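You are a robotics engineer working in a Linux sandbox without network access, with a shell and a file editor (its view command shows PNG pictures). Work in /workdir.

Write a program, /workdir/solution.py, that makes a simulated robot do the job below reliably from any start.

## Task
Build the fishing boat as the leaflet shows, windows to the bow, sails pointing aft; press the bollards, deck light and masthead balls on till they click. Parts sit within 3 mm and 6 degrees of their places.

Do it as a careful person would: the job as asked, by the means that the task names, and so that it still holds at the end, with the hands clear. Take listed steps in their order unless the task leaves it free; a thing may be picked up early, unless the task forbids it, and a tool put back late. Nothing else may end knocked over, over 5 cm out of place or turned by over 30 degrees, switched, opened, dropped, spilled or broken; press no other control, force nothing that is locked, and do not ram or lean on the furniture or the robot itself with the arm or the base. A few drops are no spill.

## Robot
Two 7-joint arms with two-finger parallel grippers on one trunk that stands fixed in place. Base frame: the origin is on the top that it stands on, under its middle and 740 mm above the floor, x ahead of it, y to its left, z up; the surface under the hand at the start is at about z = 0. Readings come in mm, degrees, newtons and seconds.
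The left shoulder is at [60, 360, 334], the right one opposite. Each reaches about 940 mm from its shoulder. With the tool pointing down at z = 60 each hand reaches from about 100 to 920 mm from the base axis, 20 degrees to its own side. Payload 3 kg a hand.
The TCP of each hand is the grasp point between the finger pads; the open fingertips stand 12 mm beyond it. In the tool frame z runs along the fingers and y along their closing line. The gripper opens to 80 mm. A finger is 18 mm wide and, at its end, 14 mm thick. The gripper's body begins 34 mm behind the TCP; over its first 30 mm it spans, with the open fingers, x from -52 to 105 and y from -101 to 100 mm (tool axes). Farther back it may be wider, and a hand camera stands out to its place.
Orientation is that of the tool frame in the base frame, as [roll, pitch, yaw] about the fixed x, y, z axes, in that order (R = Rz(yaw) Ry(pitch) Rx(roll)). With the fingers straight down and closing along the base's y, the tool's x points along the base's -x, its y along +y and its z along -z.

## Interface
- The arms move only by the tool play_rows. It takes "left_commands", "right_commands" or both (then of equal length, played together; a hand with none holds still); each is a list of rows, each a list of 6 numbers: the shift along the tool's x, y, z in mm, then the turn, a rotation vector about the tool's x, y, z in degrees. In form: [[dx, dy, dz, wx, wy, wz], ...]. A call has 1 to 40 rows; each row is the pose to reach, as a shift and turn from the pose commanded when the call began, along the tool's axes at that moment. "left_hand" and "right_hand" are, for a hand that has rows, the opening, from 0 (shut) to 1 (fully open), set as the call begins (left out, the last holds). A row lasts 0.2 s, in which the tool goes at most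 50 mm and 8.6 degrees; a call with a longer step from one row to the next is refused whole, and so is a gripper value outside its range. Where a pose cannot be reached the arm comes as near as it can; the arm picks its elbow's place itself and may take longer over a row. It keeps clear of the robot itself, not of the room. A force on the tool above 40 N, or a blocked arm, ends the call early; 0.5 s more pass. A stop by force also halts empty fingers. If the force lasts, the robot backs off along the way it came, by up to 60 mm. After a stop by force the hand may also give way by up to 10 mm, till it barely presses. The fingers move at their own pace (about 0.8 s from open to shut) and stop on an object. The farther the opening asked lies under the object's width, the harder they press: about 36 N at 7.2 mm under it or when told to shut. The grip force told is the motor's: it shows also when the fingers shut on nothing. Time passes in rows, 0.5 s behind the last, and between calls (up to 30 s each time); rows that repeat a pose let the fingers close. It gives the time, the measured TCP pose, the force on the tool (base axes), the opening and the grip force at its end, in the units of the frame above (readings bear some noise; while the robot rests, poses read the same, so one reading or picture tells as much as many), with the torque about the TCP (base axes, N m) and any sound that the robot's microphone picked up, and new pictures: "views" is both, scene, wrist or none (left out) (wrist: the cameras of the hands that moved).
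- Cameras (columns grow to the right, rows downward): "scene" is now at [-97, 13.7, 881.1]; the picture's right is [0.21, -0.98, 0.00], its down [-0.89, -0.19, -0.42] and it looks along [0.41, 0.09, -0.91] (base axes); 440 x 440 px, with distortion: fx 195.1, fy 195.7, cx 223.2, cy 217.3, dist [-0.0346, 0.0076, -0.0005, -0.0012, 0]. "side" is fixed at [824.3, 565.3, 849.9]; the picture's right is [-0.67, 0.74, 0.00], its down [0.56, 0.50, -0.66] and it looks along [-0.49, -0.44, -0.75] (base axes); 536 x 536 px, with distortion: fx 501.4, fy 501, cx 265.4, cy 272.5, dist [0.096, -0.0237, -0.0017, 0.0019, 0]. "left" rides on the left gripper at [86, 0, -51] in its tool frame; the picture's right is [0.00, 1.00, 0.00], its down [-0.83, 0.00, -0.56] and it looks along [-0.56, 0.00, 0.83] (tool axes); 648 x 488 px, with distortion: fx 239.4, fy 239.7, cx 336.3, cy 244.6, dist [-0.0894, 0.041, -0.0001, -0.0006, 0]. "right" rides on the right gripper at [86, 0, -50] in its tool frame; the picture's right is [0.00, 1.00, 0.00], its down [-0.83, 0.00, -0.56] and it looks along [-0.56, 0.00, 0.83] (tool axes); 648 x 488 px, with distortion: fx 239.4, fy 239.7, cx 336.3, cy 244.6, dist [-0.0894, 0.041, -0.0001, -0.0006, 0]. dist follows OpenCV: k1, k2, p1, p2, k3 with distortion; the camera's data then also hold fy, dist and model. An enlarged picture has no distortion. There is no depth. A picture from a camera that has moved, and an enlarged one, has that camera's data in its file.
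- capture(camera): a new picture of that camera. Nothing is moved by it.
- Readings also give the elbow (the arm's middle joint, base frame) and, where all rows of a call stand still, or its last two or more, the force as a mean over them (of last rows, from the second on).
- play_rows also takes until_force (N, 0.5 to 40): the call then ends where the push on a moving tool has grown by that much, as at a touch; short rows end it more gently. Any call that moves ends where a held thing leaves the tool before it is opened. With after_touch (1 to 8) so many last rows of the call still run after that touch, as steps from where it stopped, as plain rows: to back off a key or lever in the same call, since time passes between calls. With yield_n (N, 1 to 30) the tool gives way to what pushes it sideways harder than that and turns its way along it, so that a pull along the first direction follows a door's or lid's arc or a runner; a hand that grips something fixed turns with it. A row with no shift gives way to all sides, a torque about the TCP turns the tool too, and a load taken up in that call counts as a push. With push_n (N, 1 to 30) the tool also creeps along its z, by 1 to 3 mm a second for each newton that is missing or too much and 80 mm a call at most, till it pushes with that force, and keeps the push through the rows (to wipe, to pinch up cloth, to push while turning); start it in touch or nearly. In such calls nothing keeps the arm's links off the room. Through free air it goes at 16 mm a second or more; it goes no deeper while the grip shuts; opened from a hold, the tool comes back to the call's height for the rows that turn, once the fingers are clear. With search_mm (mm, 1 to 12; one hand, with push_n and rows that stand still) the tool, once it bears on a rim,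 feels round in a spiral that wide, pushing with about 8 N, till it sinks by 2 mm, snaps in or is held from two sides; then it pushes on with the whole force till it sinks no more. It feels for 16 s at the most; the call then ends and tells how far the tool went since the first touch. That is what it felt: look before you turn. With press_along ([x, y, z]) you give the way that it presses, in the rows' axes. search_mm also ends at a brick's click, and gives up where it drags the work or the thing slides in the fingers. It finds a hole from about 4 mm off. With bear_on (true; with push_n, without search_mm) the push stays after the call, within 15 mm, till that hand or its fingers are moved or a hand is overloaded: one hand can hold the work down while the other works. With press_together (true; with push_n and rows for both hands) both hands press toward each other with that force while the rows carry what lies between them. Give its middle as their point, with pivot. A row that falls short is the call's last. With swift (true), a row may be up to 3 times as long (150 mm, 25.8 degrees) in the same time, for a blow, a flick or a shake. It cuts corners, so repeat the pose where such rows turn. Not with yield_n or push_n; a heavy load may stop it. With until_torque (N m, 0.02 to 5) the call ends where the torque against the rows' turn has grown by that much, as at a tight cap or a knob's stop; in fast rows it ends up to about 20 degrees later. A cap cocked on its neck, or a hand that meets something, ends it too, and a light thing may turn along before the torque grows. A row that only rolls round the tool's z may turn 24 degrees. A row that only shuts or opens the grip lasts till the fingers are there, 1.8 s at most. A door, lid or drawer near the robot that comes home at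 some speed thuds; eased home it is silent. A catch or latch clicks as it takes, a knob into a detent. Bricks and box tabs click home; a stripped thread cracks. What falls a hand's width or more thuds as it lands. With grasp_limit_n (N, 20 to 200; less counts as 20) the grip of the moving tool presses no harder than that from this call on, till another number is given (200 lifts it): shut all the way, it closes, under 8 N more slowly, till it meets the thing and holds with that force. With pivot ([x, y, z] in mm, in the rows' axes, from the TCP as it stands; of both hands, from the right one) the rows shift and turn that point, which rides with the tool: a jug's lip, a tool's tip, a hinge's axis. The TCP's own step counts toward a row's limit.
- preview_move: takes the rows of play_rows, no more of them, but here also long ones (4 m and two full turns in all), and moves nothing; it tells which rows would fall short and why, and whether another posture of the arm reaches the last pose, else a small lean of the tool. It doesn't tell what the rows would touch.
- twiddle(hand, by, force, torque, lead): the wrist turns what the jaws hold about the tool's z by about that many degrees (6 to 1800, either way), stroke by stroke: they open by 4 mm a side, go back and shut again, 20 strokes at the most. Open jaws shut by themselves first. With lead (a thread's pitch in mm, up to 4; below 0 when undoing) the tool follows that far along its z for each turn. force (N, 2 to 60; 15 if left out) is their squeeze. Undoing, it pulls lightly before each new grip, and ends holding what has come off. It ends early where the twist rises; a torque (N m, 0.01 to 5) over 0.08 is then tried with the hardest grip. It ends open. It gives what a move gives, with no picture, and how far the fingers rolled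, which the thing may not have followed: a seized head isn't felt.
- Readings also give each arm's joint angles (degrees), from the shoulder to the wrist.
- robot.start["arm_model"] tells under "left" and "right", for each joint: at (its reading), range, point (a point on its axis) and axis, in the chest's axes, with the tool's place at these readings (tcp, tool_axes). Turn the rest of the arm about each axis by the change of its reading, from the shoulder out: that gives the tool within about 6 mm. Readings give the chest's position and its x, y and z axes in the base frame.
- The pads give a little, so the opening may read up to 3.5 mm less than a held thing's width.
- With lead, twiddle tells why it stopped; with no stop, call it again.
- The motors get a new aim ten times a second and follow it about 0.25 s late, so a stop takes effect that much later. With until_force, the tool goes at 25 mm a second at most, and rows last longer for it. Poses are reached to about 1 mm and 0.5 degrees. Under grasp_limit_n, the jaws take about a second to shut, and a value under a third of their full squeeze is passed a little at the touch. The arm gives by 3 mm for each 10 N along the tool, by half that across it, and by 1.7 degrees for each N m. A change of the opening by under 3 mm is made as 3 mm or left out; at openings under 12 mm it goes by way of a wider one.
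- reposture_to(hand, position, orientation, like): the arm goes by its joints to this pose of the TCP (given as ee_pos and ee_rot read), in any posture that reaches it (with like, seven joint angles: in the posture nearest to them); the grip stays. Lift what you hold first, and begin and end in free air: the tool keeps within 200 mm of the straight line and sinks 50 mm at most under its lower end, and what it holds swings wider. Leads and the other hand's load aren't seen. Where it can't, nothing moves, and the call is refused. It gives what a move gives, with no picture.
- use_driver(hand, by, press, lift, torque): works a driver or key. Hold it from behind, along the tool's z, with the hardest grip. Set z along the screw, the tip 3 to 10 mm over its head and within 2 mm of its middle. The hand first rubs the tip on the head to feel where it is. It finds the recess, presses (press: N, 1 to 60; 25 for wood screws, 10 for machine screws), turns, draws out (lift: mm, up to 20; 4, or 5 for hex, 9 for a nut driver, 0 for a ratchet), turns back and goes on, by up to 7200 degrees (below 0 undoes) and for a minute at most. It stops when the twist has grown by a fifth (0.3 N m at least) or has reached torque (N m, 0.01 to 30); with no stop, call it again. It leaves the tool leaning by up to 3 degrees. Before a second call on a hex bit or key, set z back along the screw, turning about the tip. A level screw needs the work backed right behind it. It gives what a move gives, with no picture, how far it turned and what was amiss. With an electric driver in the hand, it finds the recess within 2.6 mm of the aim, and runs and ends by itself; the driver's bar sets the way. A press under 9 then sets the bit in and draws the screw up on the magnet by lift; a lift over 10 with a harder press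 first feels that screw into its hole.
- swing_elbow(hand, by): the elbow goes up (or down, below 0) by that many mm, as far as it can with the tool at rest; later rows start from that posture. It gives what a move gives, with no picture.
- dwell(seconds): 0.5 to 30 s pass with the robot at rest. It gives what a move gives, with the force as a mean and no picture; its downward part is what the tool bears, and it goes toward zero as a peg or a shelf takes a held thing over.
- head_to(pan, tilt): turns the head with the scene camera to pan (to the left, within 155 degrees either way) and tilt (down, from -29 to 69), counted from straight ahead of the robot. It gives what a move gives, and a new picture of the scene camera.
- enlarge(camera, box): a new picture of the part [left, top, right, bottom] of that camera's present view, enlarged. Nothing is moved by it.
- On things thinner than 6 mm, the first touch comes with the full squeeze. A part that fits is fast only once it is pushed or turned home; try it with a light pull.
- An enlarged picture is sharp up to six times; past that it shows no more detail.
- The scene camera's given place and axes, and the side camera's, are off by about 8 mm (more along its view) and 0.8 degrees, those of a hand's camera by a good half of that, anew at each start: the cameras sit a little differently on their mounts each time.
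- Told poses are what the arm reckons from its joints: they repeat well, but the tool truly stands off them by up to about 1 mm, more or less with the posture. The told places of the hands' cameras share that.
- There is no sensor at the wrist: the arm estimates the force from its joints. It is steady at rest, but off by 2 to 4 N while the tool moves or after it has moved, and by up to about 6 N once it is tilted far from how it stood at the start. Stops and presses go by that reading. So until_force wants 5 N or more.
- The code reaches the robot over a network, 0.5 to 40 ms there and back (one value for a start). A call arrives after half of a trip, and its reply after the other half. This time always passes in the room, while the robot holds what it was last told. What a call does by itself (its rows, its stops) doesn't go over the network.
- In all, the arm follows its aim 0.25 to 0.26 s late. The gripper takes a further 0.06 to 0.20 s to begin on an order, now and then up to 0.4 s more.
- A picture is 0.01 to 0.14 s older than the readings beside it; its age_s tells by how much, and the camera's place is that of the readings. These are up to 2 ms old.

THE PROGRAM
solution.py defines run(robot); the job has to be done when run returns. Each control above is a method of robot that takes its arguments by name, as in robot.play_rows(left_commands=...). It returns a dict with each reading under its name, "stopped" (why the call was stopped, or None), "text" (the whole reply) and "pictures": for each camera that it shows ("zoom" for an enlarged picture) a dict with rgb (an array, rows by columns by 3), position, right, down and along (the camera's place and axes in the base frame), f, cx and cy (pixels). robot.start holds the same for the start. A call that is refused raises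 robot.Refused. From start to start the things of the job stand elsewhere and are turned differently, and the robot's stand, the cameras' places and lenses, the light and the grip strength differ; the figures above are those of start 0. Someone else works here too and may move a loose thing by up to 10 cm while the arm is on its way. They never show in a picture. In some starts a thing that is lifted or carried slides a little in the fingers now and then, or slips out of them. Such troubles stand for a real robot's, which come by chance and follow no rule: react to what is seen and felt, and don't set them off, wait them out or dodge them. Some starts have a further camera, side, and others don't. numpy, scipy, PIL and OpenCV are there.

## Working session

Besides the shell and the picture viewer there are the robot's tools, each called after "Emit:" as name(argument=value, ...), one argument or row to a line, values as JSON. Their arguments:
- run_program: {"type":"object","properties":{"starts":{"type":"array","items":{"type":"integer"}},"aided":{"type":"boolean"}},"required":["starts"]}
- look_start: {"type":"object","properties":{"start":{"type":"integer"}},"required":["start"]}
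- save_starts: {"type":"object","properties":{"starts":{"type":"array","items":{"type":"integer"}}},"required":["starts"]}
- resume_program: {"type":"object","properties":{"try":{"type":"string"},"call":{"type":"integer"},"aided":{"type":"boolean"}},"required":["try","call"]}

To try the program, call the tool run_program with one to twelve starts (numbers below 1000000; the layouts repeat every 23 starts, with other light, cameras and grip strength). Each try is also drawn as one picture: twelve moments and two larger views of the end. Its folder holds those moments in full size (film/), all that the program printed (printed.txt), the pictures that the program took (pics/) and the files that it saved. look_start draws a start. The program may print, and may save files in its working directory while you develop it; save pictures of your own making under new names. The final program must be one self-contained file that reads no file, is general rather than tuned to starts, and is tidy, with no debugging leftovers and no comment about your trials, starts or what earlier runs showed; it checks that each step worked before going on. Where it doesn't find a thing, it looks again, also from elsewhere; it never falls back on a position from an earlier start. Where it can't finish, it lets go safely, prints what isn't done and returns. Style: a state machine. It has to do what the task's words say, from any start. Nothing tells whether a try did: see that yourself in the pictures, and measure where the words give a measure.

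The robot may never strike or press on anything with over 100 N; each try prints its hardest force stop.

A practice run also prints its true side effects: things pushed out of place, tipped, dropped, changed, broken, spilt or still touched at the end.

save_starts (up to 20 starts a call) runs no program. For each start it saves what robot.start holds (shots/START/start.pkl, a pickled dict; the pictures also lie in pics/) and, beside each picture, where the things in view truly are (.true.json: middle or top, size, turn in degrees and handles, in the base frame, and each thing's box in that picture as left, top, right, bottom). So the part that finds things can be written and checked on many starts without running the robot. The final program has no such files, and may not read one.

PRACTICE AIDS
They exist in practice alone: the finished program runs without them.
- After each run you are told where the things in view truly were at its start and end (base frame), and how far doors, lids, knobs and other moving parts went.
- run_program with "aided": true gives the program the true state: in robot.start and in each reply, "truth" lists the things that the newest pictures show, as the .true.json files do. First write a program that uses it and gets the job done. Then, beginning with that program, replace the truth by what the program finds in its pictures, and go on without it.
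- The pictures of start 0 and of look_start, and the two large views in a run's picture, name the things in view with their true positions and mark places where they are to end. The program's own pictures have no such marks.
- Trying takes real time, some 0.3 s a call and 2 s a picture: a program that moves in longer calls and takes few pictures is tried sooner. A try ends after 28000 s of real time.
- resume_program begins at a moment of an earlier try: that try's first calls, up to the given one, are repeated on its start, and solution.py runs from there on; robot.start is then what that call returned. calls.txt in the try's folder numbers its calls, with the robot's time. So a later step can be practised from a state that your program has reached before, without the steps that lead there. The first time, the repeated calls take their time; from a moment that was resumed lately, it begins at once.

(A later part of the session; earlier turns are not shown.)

```bash
cd /workdir && cat > dev/tt.py <<'E'
# tt.py RUN word... : changes of the true poses over the run
exec(open('/workdir/dev/ev.py').read())
for run in runs(A[0]):
    last={}
    for c in calls_of(run):
        if isinstance(c[3],dict) and c[3].get('truth'):
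            for t in c[3]['truth']:
                if any(w in t['name'] for w in A[1:]):
                    key=(tuple(t['centre']),t.get('yaw'),t.get('tilt'))
                    k=(t['name'],tuple(t['size']))
                    if last.get(t['name'])!=key and t['centre'][2]<150 and (t['centre'][2]>100 or 'hull' in t['name'] or 'boat' in t['name']): _print(run,c[0],t['name'],*key)
                    last[t['name']]=key
E
python3 dev/tt.py 29_1 "white sail" hull | tail -20; python3 dev/tt.py 29_8 "white sail" hull| tail -20; grep "== " runs/029_start1/log.txt | sed -n '/plan white sail/,$p' | grep -E "plan|push|check" | tr '\n' ';' | cut -c1-1500
```

```text
29_1 0 boat hull (330.0, 69.0, 68.0) 89.0 0
29_1 559 white sail (364.0, 484.0, 124.0) -89.0 1
29_1 571 white sail (331.0, -92.0, 143.0) 96.0 1
29_1 572 white sail (332.0, -93.0, 133.0) 97.0 2
29_1 629 white sail (332.0, -93.0, 133.0) 97.0 3
29_1 634 white sail (332.0, -93.0, 133.0) 99.0 2
29_8 0 boat hull (274.0, 70.0, 68.0) -87.0 0
29_8 421 boat hull (274.0, 71.0, 68.0) -87.0 0
29_8 436 boat hull (274.0, 70.0, 68.0) -87.0 0
29_8 666 white sail (345.0, 500.0, 122.0) -90.0 1
29_8 710 white sail (261.0, 230.0, 136.0) -81.0 2
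29_8 711 white sail (262.0, 231.0, 133.0) -79.0 2
29_8 739 white sail (262.0, 231.0, 144.0) -80.0 1
29_8 740 white sail (263.0, 232.0, 134.0) -80.0 2
29_8 789 white sail (263.0, 232.0, 134.0) -80.0 1
29_8 793 white sail (263.0, 232.0, 134.0) -80.0 2
[545] == plan white sail t=622;[573] == check white sail t=670;[574] == plan fore masthead ball t=670;[604] == check fore masthead ball t=702;[604] == plan aft masthead ball t=702;[635] == check aft masthead ball t=731;[635] == plan  t=731;
```

```bash
cd /workdir && cat > dev/q8.py <<'E'
exec(open('/workdir/dev/ev.py').read())
ims=[]
for run,lo,hi in (('29_1',552,575),('29_8',660,745)):
    for c in calls_of(run):
        if lo<=c[0]<=hi and isinstance(c[3],dict) and c[3].get('truth'):
            for t in c[3]['truth']:
                if t['name']=='white sail' and c[1] in('enlarge',): _print(run,c[0],c[1],t['centre'],t['yaw'],t['tilt'])
    for e in looks(run):
        if lo<=e['call']<=hi and any(k in e['caller'] for k in('measure_grip','inspect')):
            b,h,v=stage(e); part=b.by['white sail']
            if len(ims)<8: ims.append(crop(v,part.shape,[part.pose],360,f"{run} {e['call']} {e['state']} y{yaw_of(part.pose):.0f}"))
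sheet(ims,4)
E
python3 dev/q8.py; bash dev/seg.sh 29_8 660 745 "==|measure_|transfer" | cut -c1-150
```

```text
29_1 553 enlarge [364.0, 485.0, 48.0] -89.0 1
29_1 555 enlarge [364.0, 485.0, 48.0] -89.0 1
29_1 557 enlarge [364.0, 485.0, 48.0] -89.0 1
29_1 565 enlarge [333.0, -92.0, 263.0] 97.0 1
29_1 567 enlarge [333.0, -92.0, 263.0] 97.0 1
29_1 569 enlarge [330.0, -91.0, 240.0] 96.0 1
29_1 574 enlarge [332.0, -93.0, 133.0] 97.0 2
29_8 660 enlarge [345.0, 500.0, 48.0] -90.0 1
29_8 662 enlarge [345.0, 500.0, 48.0] -90.0 1
29_8 664 enlarge [345.0, 500.0, 48.0] -90.0 1
29_8 669 enlarge [264.0, 230.0, 263.0] -88.0 1
29_8 671 enlarge [264.0, 231.0, 263.0] -87.0 1
29_8 673 enlarge [263.0, 231.0, 242.0] -86.0 0
29_8 682 enlarge [263.0, 231.0, 229.0] -82.0 1
29_8 685 enlarge [263.0, 231.0, 263.0] -82.0 1
29_8 687 enlarge [263.0, 227.0, 242.0] -82.0 1
29_8 695 enlarge [263.0, 229.0, 230.0] -82.0 1
29_8 698 enlarge [262.0, 229.0, 263.0] -82.0 0
29_8 700 enlarge [261.0, 231.0, 242.0] -82.0 0
29_8 709 enlarge [260.0, 230.0, 223.0] -81.0 0
29_8 713 enlarge [262.0, 231.0, 133.0] -79.0 2
29_8 719 enlarge [262.0, 231.0, 133.0] -79.0 2
29_8 725 enlarge [262.0, 231.0, 133.0] -79.0 2
29_8 727 enlarge [262.0, 231.0, 133.0] -79.0 2
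29_8 729 enlarge [262.0, 231.0, 133.0] -79.0 2
29_8 733 enlarge [260.0, 229.0, 263.0] -81.0 2
29_8 735 enlarge [260.0, 229.0, 263.0] -81.0 2
29_8 737 enlarge [264.0, 230.0, 240.0] -81.0 1
29_8 742 enlarge [263.0, 232.0, 134.0] -80.0 2
[660] == take white sail t=796
[666] == carry white sail t=805
[669] measure_grip: [0.1, -0.1, 0, 0.3, -0.2, -0.8] share 0.73 0.77 part (264.94 206.74 227.26 | yaw -87.6 lean 0.5)
[669] == sight white sail t=808
[671] measure_seat: (264.46 207.04 97.30 | yaw -86.7 lean 0.1) hull (272.27 71.76 0.17 | yaw -86.7 lean 0.1)
[671] == aim white sail t=808
[673] measure_grip: [0, 0, 0, 0.3, 0.3, 0.2] share 0.80 0.80 part (264.97 207.89 205.48 | yaw -86.4 lean 0.4)
[673] == set_on white sail t=810
[682] measure_grip: [-0.2, 0, 0, -0.2, 0.1, -0.4] share 0.46 0.42 part (265.97 207.93 192.42 | yaw -86.8 lean 0.4)
[682] == lift_off white sail t=818
[683] == sight white sail t=820
[685] measure_seat: (264.59 206.84 97.31 | yaw -86.7 lean 0.1) hull (272.43 71.56 0.17 | yaw -86.7 lean 0.1)
[685] == aim white sail t=820
[687] measure_grip: [0, 0.1, 0, 0.1, -0.1, 0.2] share 0.43 0.46 part (265.56 204.54 204.69 | yaw -86.6 lean 0.1)
[687] == set_on white sail t=821
[695] measure_grip: [0, -0.1, 0, 0.2, 0.6, 0] share 0.48 0.41 part (266.27 205.89 192.39 | yaw -86.6 lean 0.6)
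[695] == lift_off white sail t=828
[696] == sight white sail t=830
[698] measure_seat: (264.71 206.46 97.31 | yaw -86.7 lean 0.1) hull (272.52 71.18 0.17 | yaw -86.7 lean 0.1)
[698] == aim white sail t=830
[700] measure_grip: [0.1, 0, 0, 0, 0.1, 0.1] share 0.44 0.48 part (263.97 207.71 204.81 | yaw -86.4 lean 0.2)
[700] == set_on white sail t=832
[709] measure_grip: [-0.1, 0.1, 0, 0.1, -0.5, 0.5] share 0.43 0.35 part (263.80 206.87 185.51 | yaw -85.9 lean 0.3)
[710] == let_go white sail t=845
[712] == check white sail t=848
[713] measure_fitted: 1 cover 0.50 share 0.57 off [-0.14, 0.09, 0.01] [-0.3, -0.2, 6.0]
[719] measure_fitted: 2 cover 0.73 share 0.44 off [-0.09, 0.24, 0.06] [-0.6, -0.2, 6.2]
[719] == plan white sail t=856
[719] transfer: right cost 8.8 (pick 5.8 place 2.9) w16/28 grip [ 0 0 76.] tilt 1 slant 0/1 q [ 69. 11. 1. 109. 0 60. -29.] -> [ 65. 11. 5. 109. -2. 6
[719] == approach white sail t=856
[725] == take white sail t=863
[731] == carry white sail t=877
[733] measure_grip: [-0.1, -0.1, -0.2, 0, -0.2, 0.1] share 0.81 0.81 part (264.64 204.20 228.29 | yaw -86.6 lean 0.9)
[733] == sight white sail t=878
[735] measure_seat: (265.46 206.48 97.28 | yaw -86.8 lean 1.1) hull (272.22 71.07 0.16 | yaw -86.8 lean 0.1)
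[735] == aim white sail t=878
[737] measure_grip: [0, 0, 0, 0, 0, 0.1] share 0.80 0.79 part (267.96 205.86 204.86 | yaw -86.5 lean 0.9)
[737] == set_on white sail t=880
[739] == let_go white sail t=887
[741] == check white sail t=891
[742] measure_fitted: 1 cover 0.79 share 0.43 off [-0.08, 0.85, 0] [-1.2, -0.1, 0.2]
[742] == plan fore masthead ball t=891
[742] transfer: right cost 3.6 (pick 2.9 place 0.7) w15/27 grip [0 0 14.] tilt 0 slant 0/0 q [ 48. 35. 9. 108. -9. 38. -102.] -> [ 56. -21. 1. 153. 0 
[742] == approach fore masthead ball t=891
```

View /workdir/v/a.png

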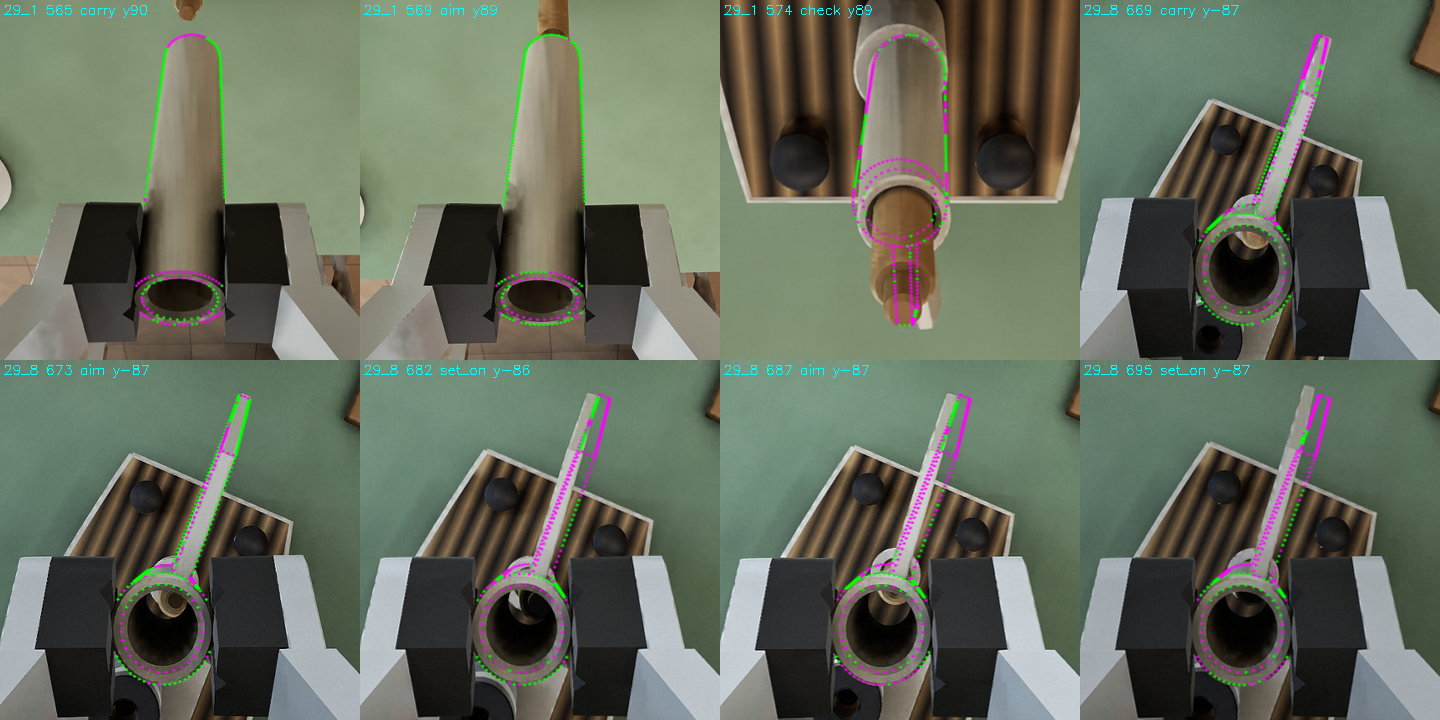

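```bash
cd /workdir && cat > dev/q9.py <<'E'
exec(open('/workdir/dev/ev.py').read())
for run in runs(*A):
    cs=[c for c in calls_of(run) if isinstance(c[3],dict) and c[3].get('truth') and c[1]=='play_rows']
    def T(c,n): return next((t for t in c[3]['truth'] if t['name']==n),None)
    for name in('orange sail','white sail'):
        out=[]; held=None
        for c in cs:
            t=T(c,name)
            if not t: continue
            for h in('left','right'):
                if h+'_commands' not in c[2]: continue
                P=frame(c[3][h+'_ee_pos'],rotation=Rotation.from_euler('xyz',c[3][h+'_ee_rot'],degrees=True).as_matrix())
                near=np.linalg.norm(P[:3,3]-t['centre'])<60
                rel=wrap(t['yaw']-np.degrees(np.arctan2(P[1,1],P[0,1]))+90,360)
                o=c[2].get(h+'_hand')
                if o==0 and near and 13<c[3][h+'_grip_width']<18: held=h; out.append(f'| s{slant(P):.0f} before {prev:.0f} shut {rel:.0f}'); lastrel=rel
                elif held==h and o: 
                    hull=T(c,'boat hull'); out.append(f'open {rel:.0f} off {wrap(t["yaw"]-hull["yaw"],360):.0f}' if hull else ''); held=None
                elif held==h and abs(rel-lastrel)>1.5: out.append(f'{rel:.0f}'); lastrel=rel
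                prev=rel
        e=[c for c in calls_of(run) if isinstance(c[3],dict) and c[3].get('truth') and T(c,name) and T(c,'boat hull')][-1]
        if out: _print(run,name[0],*out,'END %.0f'%wrap(T(e,name)['yaw']-T(e,'boat hull')['yaw'],360))
E
python3 dev/q9.py 23 29 | cut -c1-170
```

```text
23_10 o | s1 before 0 shut 0 open 0 off 0 END 0
23_10 w | s1 before -180 shut -180 180 open 180 off 0 END -1
23_12 o | s1 before 180 shut 180 open 179 off 0 END 1
23_12 w | s0 before -0 shut -0 open 0 off 0 END -1
23_14 o | s0 before -180 shut -180 180 open -179 off 1 END 0
23_14 w | s49 before -0 shut -0 -7 -10 open -10 off -9 | s1 before 0 shut 0 open 1 off 1 END 1
29_1 o | s0 before -180 shut -180 179 open 180 off 1 END 1
29_1 w | s1 before -179 shut -180 -173 open -172 off 8 END 10
29_11 o | s14 before 158 shut 158 open 158 off 0 END 0
29_11 w | s61 before -22 shut -22 -20 open -21 off 1 END 2
29_2 o | s1 before -180 shut -180 180 open 180 off 0 END 1
29_2 w | s49 before -22 shut -23 open -22 off 0 END 0
29_21 o | s1 before 180 shut 180 -180 open -180 off 0 END 0
29_21 w | s14 before 179 shut -180 180 open 180 off -1 END -1
29_4 o | s16 before -180 shut -180 179 177 open 177 off -1 END 0
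29_4 w | s14 before -180 shut -180 open -180 off 0 END 0
29_6 o | s15 before -180 shut 180 open 180 off 1 END 1
29_6 w | s39 before -22 shut -22 open -21 off 2 END 3
29_7 o | s63 before -158 shut -158 -160 -162 -164 open -164 off -2 END -1
29_7 w | s39 before 0 shut 0 open 168 off 168 END 168
29_8 o | s1 before 180 shut 179 -180 179 open -180 off 1 END 2
29_8 w | s49 before -23 shut -23 -20 -18 open -15 off 8 | s1 before -174 shut -175 open -173 off 7 END 7
29_9 o | s1 before 179 shut 179 -180 open -180 off 1 END 1
29_9 w | s27 before -180 shut -180 open -180 off 1 END 1
```

```bash
cd /workdir && bash dev/seg.sh 29_7 540 800 "measure_seat|track" | cut -c1-130 | head -30; grep -E "track: hull" runs/029_start7/log.txt | tail -32 | cut -c1-90 | head -14; cat > dev/q8.py <<'E'
exec(open('/workdir/dev/ev.py').read())
ims=[]
for run,lo,hi in (('29_7',583,587),('29_7',768,772)):
    for e in looks(run):
        if lo<=e['call']<=hi and e['state']=='sight':
            b,h,v=stage(e); W=b.world; v.screens=W.screens([W.hull])
            _print(e['call'],pp(W.hull.pose),np.round(h.pose[:3,3]),np.round(v.eye))
            ims.append(draw(v,[(HULL.shape,W.hull.pose)],1.1))
sheet(ims,2)
E
python3 dev/q8.py
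```

```text
[561] measure_seat: (285.70 -62.49 85.03 | yaw -90 lean 0.3) hull (285.76 39.94 0.03 | yaw -90 lean 0)
[586] measure_seat: (282.36 -60.01 101.02 | yaw -90.1 lean 0.3) hull (282.72 42.32 0.02 | yaw -90.1 lean 0)
[599] measure_seat: (282.31 -59.18 101.07 | yaw -90.1 lean 0.3) hull (282.54 43.16 0.07 | yaw -90.1 lean 0)
[612] measure_seat: (282.23 -58.41 101.12 | yaw -89.9 lean 0.3) hull (282.22 43.93 0.13 | yaw -89.9 lean 0)
[629] measure_seat: (282.35 -58.24 101.16 | yaw -89.9 lean 0.3) hull (282.32 44.09 0.17 | yaw -89.9 lean 0)
[642] measure_seat: (282.62 -58.49 101.17 | yaw -89.9 lean 0.3) hull (282.61 43.85 0.18 | yaw -89.9 lean 0)
[657] measure_seat: (282.68 -58.38 101.20 | yaw -89.8 lean 0.3) hull (282.49 43.95 0.20 | yaw -89.8 lean 0)
[670] measure_seat: (282.52 -58.44 101.21 | yaw -89.7 lean 0.3) hull (282.08 43.90 0.21 | yaw -89.7 lean 0)
[683] measure_seat: (282.64 -58.20 101.23 | yaw -89.7 lean 0.3) hull (282.26 44.14 0.24 | yaw -89.7 lean 0)
[698] measure_seat: (282.84 -58.17 101.23 | yaw -89.6 lean 0.3) hull (282.34 44.17 0.23 | yaw -89.6 lean 0)
[720] measure_seat: (282.83 -58.40 101.22 | yaw -89.6 lean 0.3) hull (282.26 43.93 0.23 | yaw -89.6 lean 0)
[733] measure_seat: (283.00 -58.42 101.23 | yaw -89.5 lean 0.3) hull (282.31 43.92 0.23 | yaw -89.5 lean 0)
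[771] measure_seat: (281.49 179.20 97.21 | yaw -89.6 lean 0.5) hull (282.86 43.55 0.21 | yaw -89.6 lean 0)
[783] measure_seat: (281.63 178.99 97.17 | yaw -89.7 lean 1.0) hull (283.04 43.25 0.17 | yaw -89.7 lean 0)
[796] measure_seat: (281.45 179.04 97.12 | yaw -89.8 lean 1.7) hull (283.18 43.21 0.13 | yaw -89.8 lean 0)
[1371]   track: hull True (284.46 39.56 0.10 | yaw -90.6 lean 0.0) 0.1s
[1382]   track: hull True (284.46 39.56 0.10 | yaw -90.6 lean 0.0) 0.1s
[1385]   track: hull True (284.46 39.56 0.10 | yaw -90.6 lean 0.0) 0.1s
[1391]   track: hull True (284.46 39.56 0.10 | yaw -90.6 lean 0.0) 0.1s
[1396]   track: hull True (284.46 39.56 0.10 | yaw -90.6 lean 0.0) 0.1s
[1419]   track: hull True (284.46 39.56 0.10 | yaw -90.6 lean 0.0) 0.1s
[1424]   track: hull True (284.46 39.56 0.10 | yaw -90.6 lean 0.0) 0.1s
[1427]   track: hull True (284.46 39.56 0.10 | yaw -90.6 lean 0.0) 0.1s
[1433]   track: hull True (282.64 39.57 0.10 | yaw -90.2 lean 0.0) 0.1s
[1436]   track: hull True (282.64 39.57 0.10 | yaw -90.2 lean 0.0) 0.1s
[1440]   track: hull True (282.64 39.57 0.10 | yaw -90.2 lean 0.0) 0.1s
[1446]   track: hull True (282.64 39.57 0.10 | yaw -90.2 lean 0.0) 0.1s
[1449]   track: hull True (282.64 39.57 0.10 | yaw -90.2 lean 0.0) 0.1s
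[1457]   track: hull True (282.64 39.57 0.10 | yaw -90.2 lean 0.0) 0.1s
585 (283.52 42.25 0.03 | yaw -90.4 lean 0.0) [287. -59. 305.] [283. -57. 403.]
586 (283.52 42.25 0.03 | yaw -90.4 lean 0.0) [287. -59. 305.] [283. -57. 403.]
770 (282.31 43.92 0.23 | yaw -89.5 lean 0.0) [281. 176. 296.] [278. 207. 394.]
771 (282.31 43.92 0.23 | yaw -89.5 lean 0.0) [281. 176. 296.] [278. 207. 394.]
```

View /workdir/v/a.png

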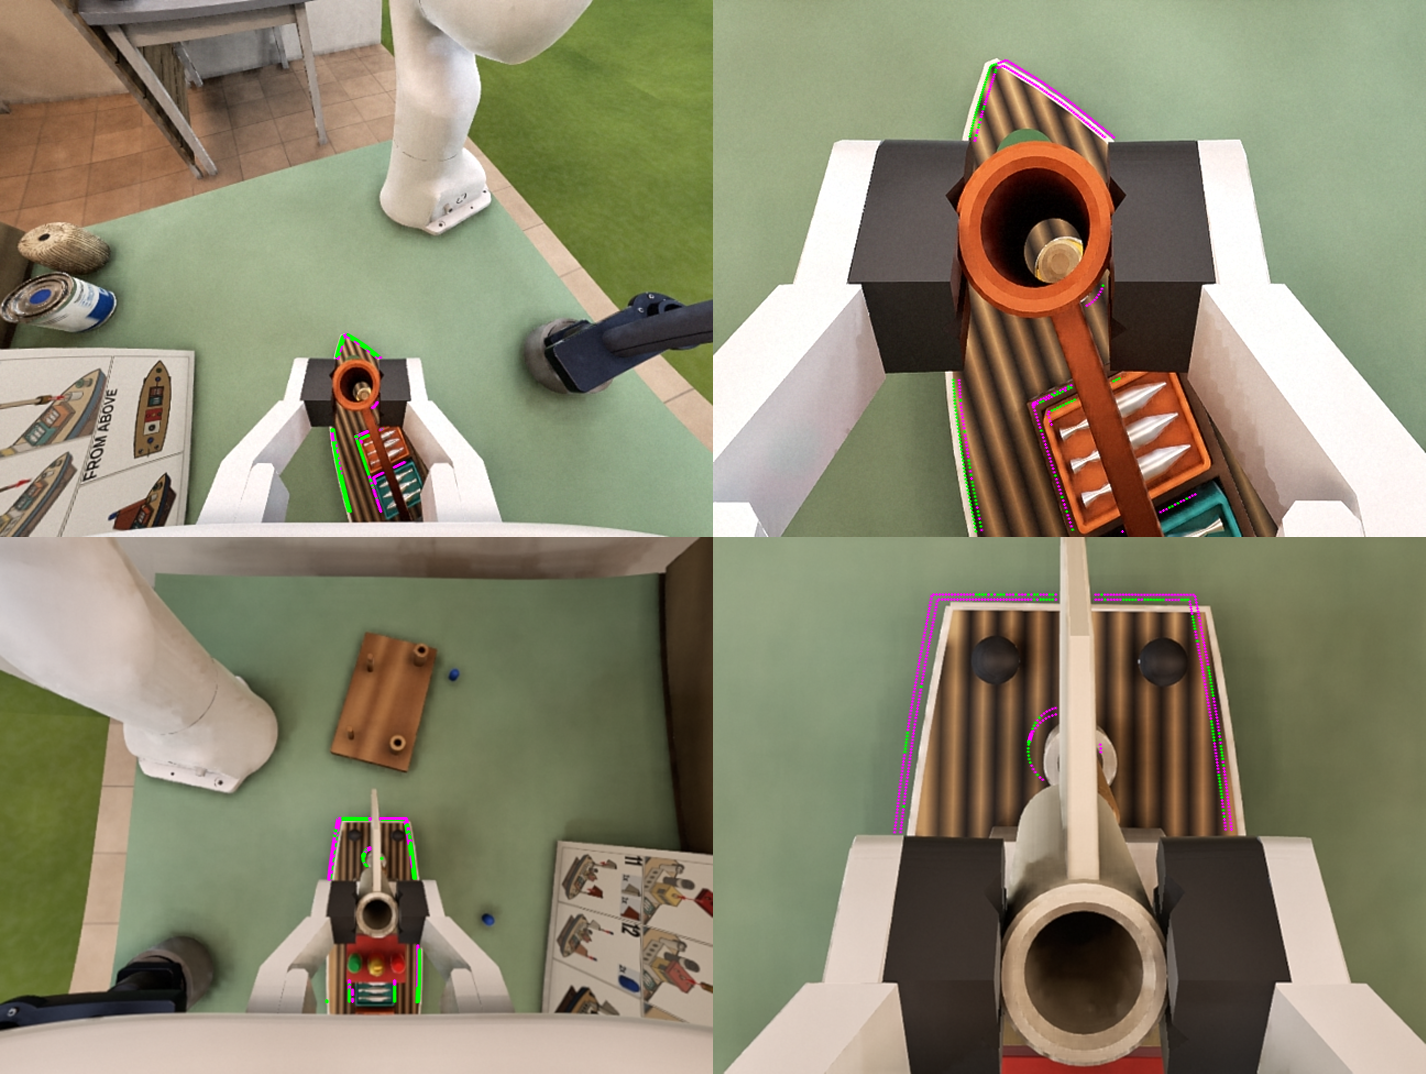

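```bash
cd /workdir && awk -F'[][]' '$2>=555 && $2<=600' runs/029_start7/log.txt | grep -E "track: hull|==|measure_seat" | cut -c1-110; cat > dev/q8.py <<'E'
exec(open('/workdir/dev/ev.py').read())
ims=[]
es=[e for e in looks('29_7') if 555<=e['call']<=600]
for e,n in zip(es,es[1:]):
    if np.abs(np.array(e['things']['hull'][0])-n['things']['hull'][0]).max()>1.0:
        b,h,v=stage(e); W=b.world; v.screens=W.screens([W.hull]); new=np.array(n['things']['hull'][0])
        _print(e['call'],e['caller'][-4:],pp(W.hull.pose),pp(new),np.round(v.eye),[ (len(Sight(v,HULL.shape,inverse(v.pose)@P).points),round(refine([v],HULL.shape,P,np.zeros(6),(2,))[1],2)) for P in (W.hull.pose,new)])
        if len(ims)<4: ims+=[crop(v,HULL.shape,[P],600,str(e['call']),.5) for P in (W.hull.pose,new)]
sheet(ims[:2],2)
E
python3 dev/q8.py; cat dev/replay.py | head -40
```

```text
[556] == carry mast collar t=657
[559] == sight mast collar t=661
[560]   track: hull True (284.78 40.30 0.05 | yaw -90.1 lean 0.0) 0.1s
[561]   measure_seat: (285.70 -62.49 85.03 | yaw -90.0 lean 0.3) hull (285.76 39.94 0.03 | yaw -90.0 lean 0.0)
[561] == aim mast collar t=661
[563] == set_on mast collar t=663
[565] == let_go mast collar t=667
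[567] == check mast collar t=670
[568] == plan orange sail t=670
[568] == approach orange sail t=670
[572]   track: hull True (283.52 42.25 0.03 | yaw -90.4 lean 0.0) 0.1s
[573] == take orange sail t=676
[579] == carry orange sail t=685
[584] == sight orange sail t=693
[585]   track: hull True (283.52 42.25 0.03 | yaw -90.4 lean 0.0) 0.1s
[586]   measure_seat: (282.36 -60.01 101.02 | yaw -90.1 lean 0.3) hull (282.72 42.32 0.02 | yaw -90.1 lean 0.0
[586] == aim orange sail t=693
[588] == set_on orange sail t=695
[596] == lift_off orange sail t=702
[597] == sight orange sail t=704
[598]   track: hull True (282.72 42.32 0.02 | yaw -90.1 lean 0.0) 0.1s
[599]   measure_seat: (282.31 -59.18 101.07 | yaw -90.1 lean 0.3) hull (282.54 43.16 0.07 | yaw -90.1 lean 0.0
[599] == aim orange sail t=704
572 ['approach', 'scan', 'wide', 'look'] (285.76 39.94 0.03 | yaw -90.0 lean 0.0) (283.52 42.25 0.03 | yaw -90.4 lean 0.0) [248. 357. 263.] [(428, 0.59), (435, 0.72)]
import sys,pickle,glob
sys.path.insert(0,'/workdir')
import build, cv2
from mont import mont
exec(compile(build.text(['/workdir/dev/tail.py']),'/workdir/dev/_all.py','exec')); open('/workdir/dev/_all.py','w').write(build.text(['/workdir/dev/tail.py']))
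exec('def draw'+open('/workdir/dev/lib.py').read().split('def draw')[1])
def rundir(n):
    a,b=(str(n).split('_')+['*'])[:2]
    return glob.glob(f'/workdir/runs/{int(a):03d}_start{b}')[0]
@functools.cache
def picmap(n):
    files=sorted((f for f in glob.glob(rundir(n)+'/pics/*.png')),key=lambda f:int(f.split('/')[-1].split('_')[0]))
    first=[f for f in files if f.split('/')[-1].startswith('000_')]; files=[f for f in files if f not in first]
    ks=[c[0] for c in calls_of(n)[1:] if isinstance(c[3],dict) and c[3]['pictures']]
    return dict(zip(ks[::-1],files[::-1])) if len(files)>=len(ks) else dict(zip(ks,files))
def calls_of(n):
    f=open(rundir(n)+'/calls.pkl','rb'); out=[]
    while True:
        try: out.append(pickle.load(f))
        except EOFError: return out
def first_pic(n,c):
    import os
    f=f'{rundir(n)}/pics/000_{c}.png'
    return f if os.path.exists(f) else f'/workdir/shots/{rundir(n).split("start")[-1]}/pics/000_{c}.png'
def with_pics(n,k,r):
    r=dict(r); r['pictures']={c:dict(p,rgb=cv2.imread(picmap(n)[k] if k else first_pic(n,c))[:,:,::-1].copy()) for c,p in r['pictures'].items()}; return r
class End(BaseException): pass
class Fake:
    offline=1
    class Refused(Exception): pass
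    def __init__(s,n,upto=10**9):
        s.run=n; s.c=calls_of(n); s.i=0; s.start=with_pics(n,0,s.c[0][3]); s.upto=upto
    def __getattr__(s,name):
        def call(**k):
            s.i+=1
            if s.i>=len(s.c) or s.c[s.i][0]>s.upto: raise End('end of record')
            n,nm,kk,r=s.c[s.i]
            if nm!=name: raise End(f'diverged at {n}: {name} instead of {nm}')
            if isinstance(r,str): raise s.Refused(r)
            return with_pics(s.run,n,r)
```

View /workdir/v/a.png

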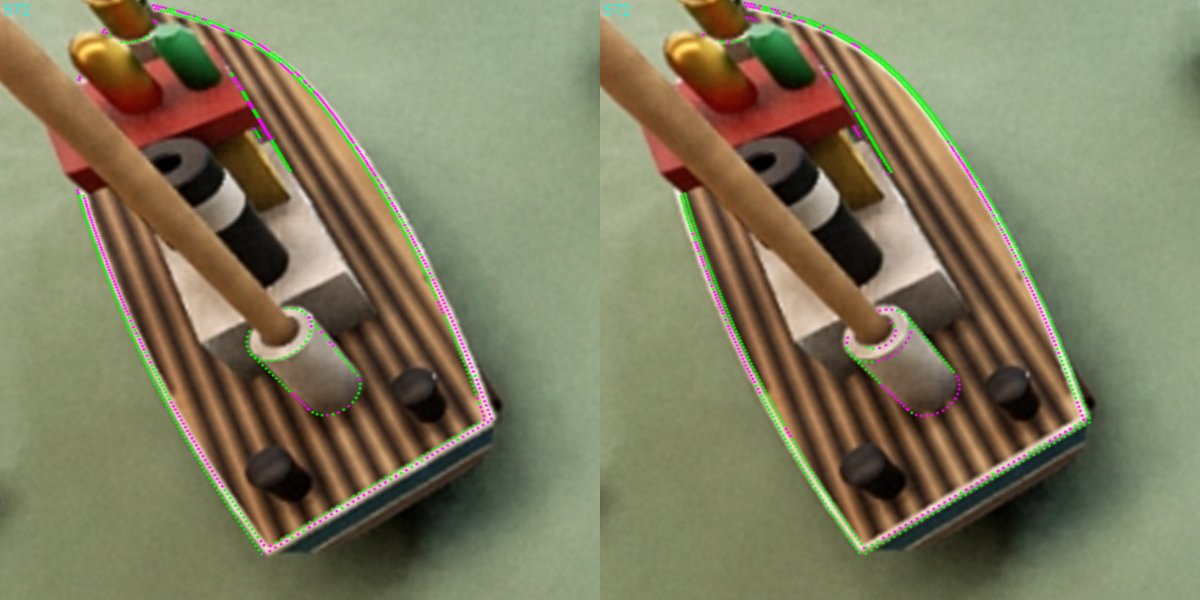

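```bash
cd /workdir && cp -r src bak/src_11 && cat src/f_world.py | sed -n 1,135p; sed -n 1,75p src/b_shapes.py
```

```text
# ---------------------------------------------------------------- what stands in the arms' way

TRAVEL_ROOM = 20.0                                      # kept free round a travelling arm
LEVERS = np.array([11, 11, 8, 9, 4, 4, 1.8])            # about how many mm a degree of each joint moves the hand


@dataclass(eq=False)
class Thing:
    """Something in the scene. `local` is its pose on its parent, or None while its place is unknown."""

    kind: Kind
    local: np.ndarray = None
    parent: "Thing" = None
    evidence: float = 0.0       # how many edge points bore out its pose

    @property
    def shape(self):
        return self.kind.shape

    @property
    def pose(self):
        if self.parent is None or self.local is None:
            return self.local
        return None if self.parent.pose is None else self.parent.pose @ self.local

    def put(self, pose, parent=None):
        self.local, self.parent = pose if parent is None else inverse(parent.pose) @ pose, parent


def fixture(solids, pose=np.eye(4)):
    return Thing(Kind(Shape(plain=solids, grain=5)), pose)


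def separation(a, a_radii, b, b_radii):
    """The least gaps (n) between two sets of spheres whose centres are (n, i, 3) and (n or 1, j, 3)."""
    squares = np.sum(a ** 2, -1)[:, :, None] + np.sum(b ** 2, -1)[:, None] - 2 * a @ b.transpose(0, 2, 1)
    return (np.sqrt(np.maximum(squares, 0)) - a_radii[:, None] - b_radii).min((1, 2))


class World:
    """The robot, the room and the things on the table, as far as they are known."""

    def __init__(self, start):
        self.arms = [Arm(name, start) for name in ("right", "left")]
        self.postures, self.openings = {}, {}
        self.trails = {arm: [] for arm in self.arms}     # postures that each arm has lately passed through
        self.refused = {arm: [] for arm in self.arms}    # postures that have proved to be of no use
        head = np.asarray(start["pictures"]["scene"]["position"], float)
        post = np.linspace(circle(22, 100, count=12), circle(40, head[2], head[0], head[1], count=12), 4)
        base = [lathe([(74, 0), (70, 70), (58, 140)]), block(165, 194, 0, 20, -72), block(150, 150, 0, 85, -55)]
        self.fixtures = [*(fixture(base, frame(arm.shoulder * [1, 1, 0])) for arm in self.arms),
                         fixture([lathe([(53, 0), (53, 36), (36, 86)]), block(168, 58, 85, 103, -11), post[:3]])]
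        # What the robot takes for its own body, as upright rods with round ends: x, y, radius, bottom, top.
        rods = np.array([(0, 0, 74, 78, 78), (-50, 0, 74, 78, 78), (0, 0, 66, 138, 138), (0, 0, 55, 138, 205)])
        self.body = [(0, 0, 8, 0, 600), *(rod + [*arm.shoulder[:2], 0, 0, 0] for arm in self.arms for rod in rods)]
        self.head = fixture([post[2:], block(160, 160, head[2] - 80, head[2] + 80, head[0], head[1])])
        self.hull, self.rack, self.leaflet = Thing(HULL), Thing(RACK), Thing(LEAFLET)
        self.parts = {step: Thing(step.kind, frame(step.racked), self.rack) if step.racked else Thing(step.kind)
                      for step in STEPS}
        self.clutter = []
        self.table = np.array([[-100.0, -600.0], [750.0, 600.0]])    # its near right and far left corners
        self.unknown = 230.0                                         # things not yet seen may stand this high

    def things(self, skip=()):
        every = [self.head, *self.fixtures, *self.clutter, self.hull, self.rack, self.leaflet, *self.parts.values()]
        return [thing for thing in every if thing not in skip and thing.pose is not None]

    def riders(self, thing):
        """The thing and all that it carries."""
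        return [thing, *(rider for part in self.parts.values() if part.parent is thing for rider in self.riders(part))]

    def seat(self, step):
        """Where a step's part is to sit: on the hull, or on the part that carries it."""
        if step.on is None:
            return self.hull.pose @ frame(step.seat)
        return self.parts[step.on].pose @ frame(np.subtract(step.seat, step.on.seat))

    def other(self, arm):
        return self.arms[1 - self.arms.index(arm)]

    def on_table(self, points, inset=0.0):
        return np.all((points[..., :2] > self.table[0] + inset) & (points[..., :2] < self.table[1] - inset), -1)

    def screens(self, skip=()):
        """The things as (shape, pose)."""
        return [(thing.shape, thing.pose) for thing in self.things([self.head, *skip])]

    @contextlib.contextmanager
    def supposing(self, places):
        """For a while, has the parts stand elsewhere: places is {part: (pose, parent)}."""
        before = {part: (part.local, part.parent) for part in places}
        for part, place in places.items():
            part.put(*place)
        try:
            yield
        finally:
            for part in places:
                part.local, part.parent = before[part]

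    def beads(self, arm, with_hand=True):
        """An arm as it stands, as a screen."""
        spheres = arm.spheres[(arm.spheres["jaw"] == 0) & (with_hand | (arm.spheres["link"] < TOOL - 1))]
        return Beads(arm.centres(self.postures[arm], spheres)[0], spheres["radius"]), np.eye(4)

    def clearance(self, points, reach, skip=()):
        """The distance from each point to the nearest thing, up to the reach."""
        found = np.array(np.broadcast_to(reach, len(points)), float)
        around = (points - found[:, None]).T.copy(), (points + found[:, None]).T.copy()
        lowest, highest = around[0].min(1, initial=np.inf), around[1].max(1, initial=-np.inf)
        for thing in self.things(skip):
            pose = thing.pose
            middle, half = carry(pose, thing.shape.middle), np.abs(pose[:3, :3]) @ (thing.shape.high - thing.shape.middle)
            if np.all((lowest < middle + half) & (highest > middle - half)):
                near = np.all((around[0] < (middle + half)[:, None]) & (around[1] > (middle - half)[:, None]), 0)
                found[near] = np.minimum(found[near], thing.shape.distance(carry(inverse(pose), points[near])))
        return found

    def room(self, centres, spheres, skip=(), enough=TRAVEL_ROOM):
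        """The least gap that each set of spheres has to spare, up to `enough`; below 0 it is too near to something."""
        need = spheres["radius"] + spheres["room"]
        x, y, z = np.moveaxis(centres, -1, 0)
        reach = np.tile(need + enough, len(centres))
        free = self.clearance(centres.reshape(-1, 3), reach, skip).reshape(z.shape)
        room = np.min([free, z - self.unknown, self.table[1, 0] - x, self.table[1, 1] - y], 0) - need
        for rod_x, rod_y, radius, bottom, top in self.body:
            apart = np.sqrt((x - rod_x) ** 2 + (y - rod_y) ** 2 + (z - np.clip(z, bottom, top)) ** 2) - radius
            room = np.minimum(room, apart - spheres["radius"] - spheres["berth"])
        return room.min(1, initial=enough)

    def arm_room(self, arm, q, spheres, skip=(), idle=None):
        """The room that the spheres have in each posture, the other arm as it stands or in the posture `idle`."""
        link, radii, shy = spheres["link"], spheres["radius"], spheres["radius"] + spheres["berth"]
        centres = arm.centres(q, spheres)
        other = self.other(arm)

# ---------------------------------------------------------------- solid models

FIELD_MARGIN = 24.0     # a shape's table of distances reaches this far beyond it


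def circle(radius, z, x=0.0, y=0.0, count=32):
    angle = np.arange(count) * 2 * math.pi / count
    return np.c_[x + radius * np.cos(angle), y + radius * np.sin(angle), np.full(count, float(z))]


def rectangle(length, width, z, x=0.0, y=0.0):
    return np.array([[x + a * length / 2, y + b * width / 2, z] for a, b in ((1, 1), (-1, 1), (-1, -1), (1, -1))])


def lathe(profile, x=0.0, y=0.0):
    """A convex solid of revolution, as a stack of rings, from (radius, z) pairs."""
    return np.array([circle(radius, z, x, y) for radius, z in profile])


def block(length, width, bottom, top, x=0.0, y=0.0):
    return np.array([rectangle(length, width, bottom, x, y), rectangle(length, width, top, x, y)])


def prism(polygon, bottom, top):
    """An upright solid over a convex polygon of (x, y) corners."""
    return np.array([[[x, y, z] for x, y in polygon] for z in (bottom, top)], float)


def plate(polygon, near, far):
    """A solid between two values of y, over a convex polygon of (x, z) corners."""
    return prism(polygon, near, far)[..., [0, 2, 1]]


class Shape:
    """Convex solids, each a stack of rings, and closed lines (marks) drawn on them.

    Cameras look for the edges of the solids and for the marks; `plain` solids only hide things and take up room.
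    """

    def __init__(self, solids=(), marks=(), plain=(), step=1.0, grain=2.5):
        self.solids = [*solids, *plain]
        self.grain = grain
        self.corners = np.concatenate([rings.reshape(-1, 3) for rings in self.solids])
        self.low, self.high = self.corners.min(0), self.corners.max(0)
        self.middle, self.radius = (self.low + self.high) / 2, np.linalg.norm(self.high - self.low) / 2
        self.planes = []
        edges = [self._add_solid(rings) for rings in self.solids][:len(solids)]
        edges += [(line, np.roll(line, -1, 0), 0 * line, 0 * line) for line in marks]
        if edges:
            start, end, face_a, face_b = (np.concatenate(column) for column in zip(*edges))
            count = np.maximum(1, np.round(np.linalg.norm(end - start, axis=1) / step)).astype(int)
            edge = np.repeat(np.arange(len(start)), count)
            along = np.concatenate([(np.arange(n) + 0.5) / n for n in count])
            self.points = start[edge] + along[:, None] * (end - start)[edge]
            self.tangents = unit(end - start)[edge]
            self.face_a, self.face_b = face_a[edge], face_b[edge]
            self.crease = np.sum(self.face_a * self.face_b, 1) < math.cos(math.radians(40))

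    def _add_solid(self, rings):
        """Notes the solid's bounding planes; returns its edges, with the normals of the two faces at each."""
        ahead = np.roll(rings, -1, 1)
        middle = rings.mean((0, 1))
        sides = unit(np.cross(ahead[1:] - rings[:-1], rings[1:] - ahead[:-1]))
        sides *= np.sign(np.sum(sides * (rings[1:] - middle), -1, keepdims=True))
        cap = unit(np.cross(rings[0] - rings[0].mean(0), ahead[0] - rings[0].mean(0)).sum(0))
        cap = np.tile(cap * np.sign(cap @ (rings[-1, 0] - rings[0, 0])), (1, rings.shape[1], 1))
        normals = np.concatenate([sides.reshape(-1, 3), -cap[0, :1], cap[0, :1]])
        corners = rings.reshape(-1, 3)
        radius = np.linalg.norm(corners - middle, axis=1).max()
        self.planes.append((normals, (corners @ normals.T).max(0), middle, radius))
        faces = np.concatenate([-cap, sides, cap])
        pairs = ((rings, rings[:-1]), (ahead, rings[1:]), (faces[:-1], np.roll(sides, 1, 1)), (faces[1:], sides))
        return [np.concatenate([a.reshape(-1, 3), b.reshape(-1, 3)]) for a, b in pairs]
```

```bash
cd /workdir && python3 - <<'E'
import sys; sys.path.insert(0,'dev'); from ed import *
f='src/i_scout.py'
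sub(f,"""        if share > max(0.45, before + 0.1) and (evidence > 0.8 * thing.evidence or (share > 0.65 and evidence > 250)):
""","""        seen = view.project(carry(pose @ inverse(thing.pose), points)) - view.project(points)
        moved = share > max(0.45, before + 0.1) and (before < 0.4 or np.abs(seen).max(1).mean() > 2.5)
        if moved and (evidence > 0.8 * thing.evidence or (share > 0.65 and evidence > 250)):
""")
between(f,"        hull, _ = refine([view], HULL.shape, hull, (0.3, 0.3, 0, 0, 0, 0), (4, 3, 2))","    def measure_fitted","""        world.hull.put(locate(view, HULL.shape, hull))
        if step.on:
            carrier = world.parts[step.on]
            wide.screens = view.screens = world.screens([carrier])
            if step.kind is BALL:
                self.measure_lean(view, step.on)
            elif carrier.kind is MAST:
                carrier.local = frame(step.on.seat)
                world.hull.put(locate(view, MAST.shape, carrier.pose) @ inverse(carrier.local))
            else:
                spread = (0.5, 0.5, 0.3, 0.1, 0.1, 2)
                carrier.put(refine([wide, view], carrier.shape, carrier.pose, spread)[0], world.hull)
        return world.seat(step)

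    def measure_lean(self, view, mast):
        \"\"\"Finds how far its sail's weight has pulled a mast aft, in the play of the socket.\"\"\"
        world, sail = self.world, next(step for step in STEPS if step.on is mast and step.racked)
        bottom = sail.seat[2] - mast.seat[2]
        shape = rigged_mast_shape(bottom, bottom + sail.kind.shape.high[2])
        screens, view.screens = view.screens, world.screens([world.parts[mast], world.parts[sail]])
        leans = grid(span(2.25, 0.75), span(2.25, 0.75), [0.0])
        poses = [world.hull.pose @ frame(mast.seat, rotation=spin(lean - [0, RAKE, 0])) for lean in leans]
        pose = search(view, shape, poses, grid(span(0.8, 0.4), span(0.8, 0.4), [0.0]),
                      1 / (1 + 0.04 * np.linalg.norm(leans, axis=1, keepdims=True)))
        pose, _ = refine([view], shape, pose, (0.3, 0.3, 0.1, 0.5, 0.5, 0), (5, 3, 2))
        world.parts[sail].put(pose @ frame(bottom * UP, yaw_of(world.parts[sail].local)), world.hull)
        view.screens = screens
        world.parts[mast].put(refine([view], MAST.shape, pose, (0.2, 0.2, 0.1, 0.7, 0.7, 0))[0], world.hull)

""")
sub(f,"""def ringed(view, sighting):""","""def locate(view, shape, pose):
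    \"\"\"Shifts a pose over the table, by a few millimetres at most, on to the edges of a close picture.\"\"\"
    shifts = grid(span(5, 0.5), span(5, 0.5), [0.0])
    pose = search(view, shape, [pose], shifts, 1 / (1 + 0.05 * np.linalg.norm(shifts, axis=1)))
    return refine([view], shape, pose, (0.3, 0.3, 0, 0, 0, 0), (4, 3, 2))[0]


def ringed(view, sighting):""")
E
cat > dev/t_seat.py <<'E'
# measure_seat replayed: from the run's own start and from a start that is 3.5 mm off
exec(open('/workdir/dev/ev.py').read())
rng=np.random.default_rng(0); rows=[]; ims=[]
for run in runs(*A[1:]):
    es=looks(run); seen=set()
    for w,e,n in zip(es,es[1:],es[2:]):
        if 'measure_seat' in e['caller'] and A[0] in e['step'] and e['step'] not in seen:
            seen.add(e['step'])
            wide=stage(w)[2]; out=[]
            for k in range(3):
                b,h,v=stage(e); W=b.world; step=b.todo[0]; h.look=lambda *a,v=v:v
                if k: a=rng.uniform(0,6.28); W.hull.put(shifted(W.hull.pose,[3.5*np.cos(a),3.5*np.sin(a),0]))
                out.append(carry(Scout.measure_seat(b.scout,h,step,wide),step.slide*UP)); del h.look
                if k==0 and A[0] and len(ims)<12 and step.on: 
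                    c=W.parts[step.on]; v.screens=W.screens([c]); ims.append(crop(v,Shape([peg(5,110,130),peg(2.9,130,139.6)],step=.5),[c.pose],240,f'{run} {e["call"]}',1.2))
            restore(W,n); old=carry(W.seat(step),step.slide*UP)
            d=[np.linalg.norm((out[0]-old)[:2]),*(np.linalg.norm((o-out[0])[:2]) for o in out[1:])]; rows.append(d)
            if max(d)>0.9: _print(run,e['call'],e['step'],'s%.0f'%slant(h.pose),'new-old',np.round(out[0]-old,1)[:2],'perturbed',np.round(d[1:],1))
_print(len(rows),np.round(np.mean(rows,0),2).tolist(),np.mean(np.array(rows)>1,0).round(2).tolist())
if ims: sheet(ims,6)
E
python3 build.py dev/tail.py dev/opt.py; timeout 560 python3 dev/t_seat.py "" 29_1 29_7 29_8 29_2 29_6
```

```text
29_1 127 starboard bollard s0 new-old [0. 0.] perturbed [0.1 3.2]
29_1 152 orange fish load s0 new-old [0. 0.] perturbed [0.1 3.5]
29_1 202 deckhouse s15 new-old [-0.3 -0. ] perturbed [3.2 2.7]
29_1 250 wheelhouse s40 new-old [0. 0.] perturbed [2.8 2.6]
29_7 176 orange fish load s0 new-old [0. 0.] perturbed [3.1 0.6]
29_7 222 deckhouse s28 new-old [0. 0.] perturbed [3.5 2.4]
29_7 480 green side lamp s0 new-old [-0. -0.] perturbed [1.6 0.1]
29_7 586 orange sail s62 new-old [ 2.4 -1.9] perturbed [4.1 3.5]
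29_7 771 white sail s40 new-old [ 5.2 -3.7] perturbed [6.  2.3]
29_8 185 orange fish load s0 new-old [0. 0.] perturbed [0.1 3.3]
29_8 231 teal fish load s0 new-old [0. 0.] perturbed [3.  0.7]
29_8 254 deckhouse s15 new-old [0. 0.] perturbed [3.  3.5]
29_8 276 smokestack s1 new-old [0. 0.] perturbed [0.2 2.3]
29_8 319 wheelhouse s0 new-old [0. 0.] perturbed [3.3 0.3]
29_8 343 cabin roof s0 new-old [0. 0.] perturbed [2.  3.4]
29_8 671 white sail s50 new-old [3.  0.8] perturbed [0.1 1.5]
29_8 786 aft masthead ball s28 new-old [-1.1  0.1] perturbed [0. 0.]
29_2 69 winch drum s0 new-old [-3.3  0.4] perturbed [1.  3.2]
29_2 330 port bollard s15 new-old [1.  0.1] perturbed [0.5 0.5]
29_2 439 deckhouse s28 new-old [0. 0.] perturbed [2.7 3.1]
29_2 495 wheelhouse s28 new-old [0.5 0. ] perturbed [1.6 2.1]
29_2 525 cabin roof s0 new-old [-0.2 -0. ] perturbed [0.1 3.8]
29_2 761 orange sail s0 new-old [0.5 3.4] perturbed [0.2 0.1]
29_6 273 deckhouse s0 new-old [0. 0.] perturbed [3.2 2. ]
29_6 352 cabin roof s15 new-old [0. 0.] perturbed [3.9 1. ]
29_6 503 green side lamp s50 new-old [-0.  0.] perturbed [2.1 0. ]
29_6 640 white sail s40 new-old [0.5 3.3] perturbed [0.1 0.2]
29_6 700 aft masthead ball s15 new-old [1.2 0.4] perturbed [0.1 1.2]
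93 [0.39, 0.67, 0.71] [0.1, 0.18, 0.2]
```

```bash
cd /workdir && timeout 560 python3 dev/t_seat.py "sail" 29_1 29_7 29_8 29_2 29_6 29_4
```

```text
29_1 538 orange sail s0 new-old [0.2 0.4] perturbed [0.9 0.1]
29_7 586 orange sail s62 new-old [ 2.4 -1.9] perturbed [1.3 1.6]
29_7 771 white sail s40 new-old [ 5.2 -3.7] perturbed [5.6 2.1]
29_8 671 white sail s50 new-old [3.  0.8] perturbed [0.2 0.2]
29_2 761 orange sail s0 new-old [0.5 3.4] perturbed [0.1 0.2]
29_6 640 white sail s40 new-old [0.5 3.3] perturbed [0.1 0.2]
29_4 582 orange sail s15 new-old [-4.8  1.2] perturbed [1.1 0.2]
12 [2.23, 0.89, 0.5] [0.5, 0.25, 0.17]
```

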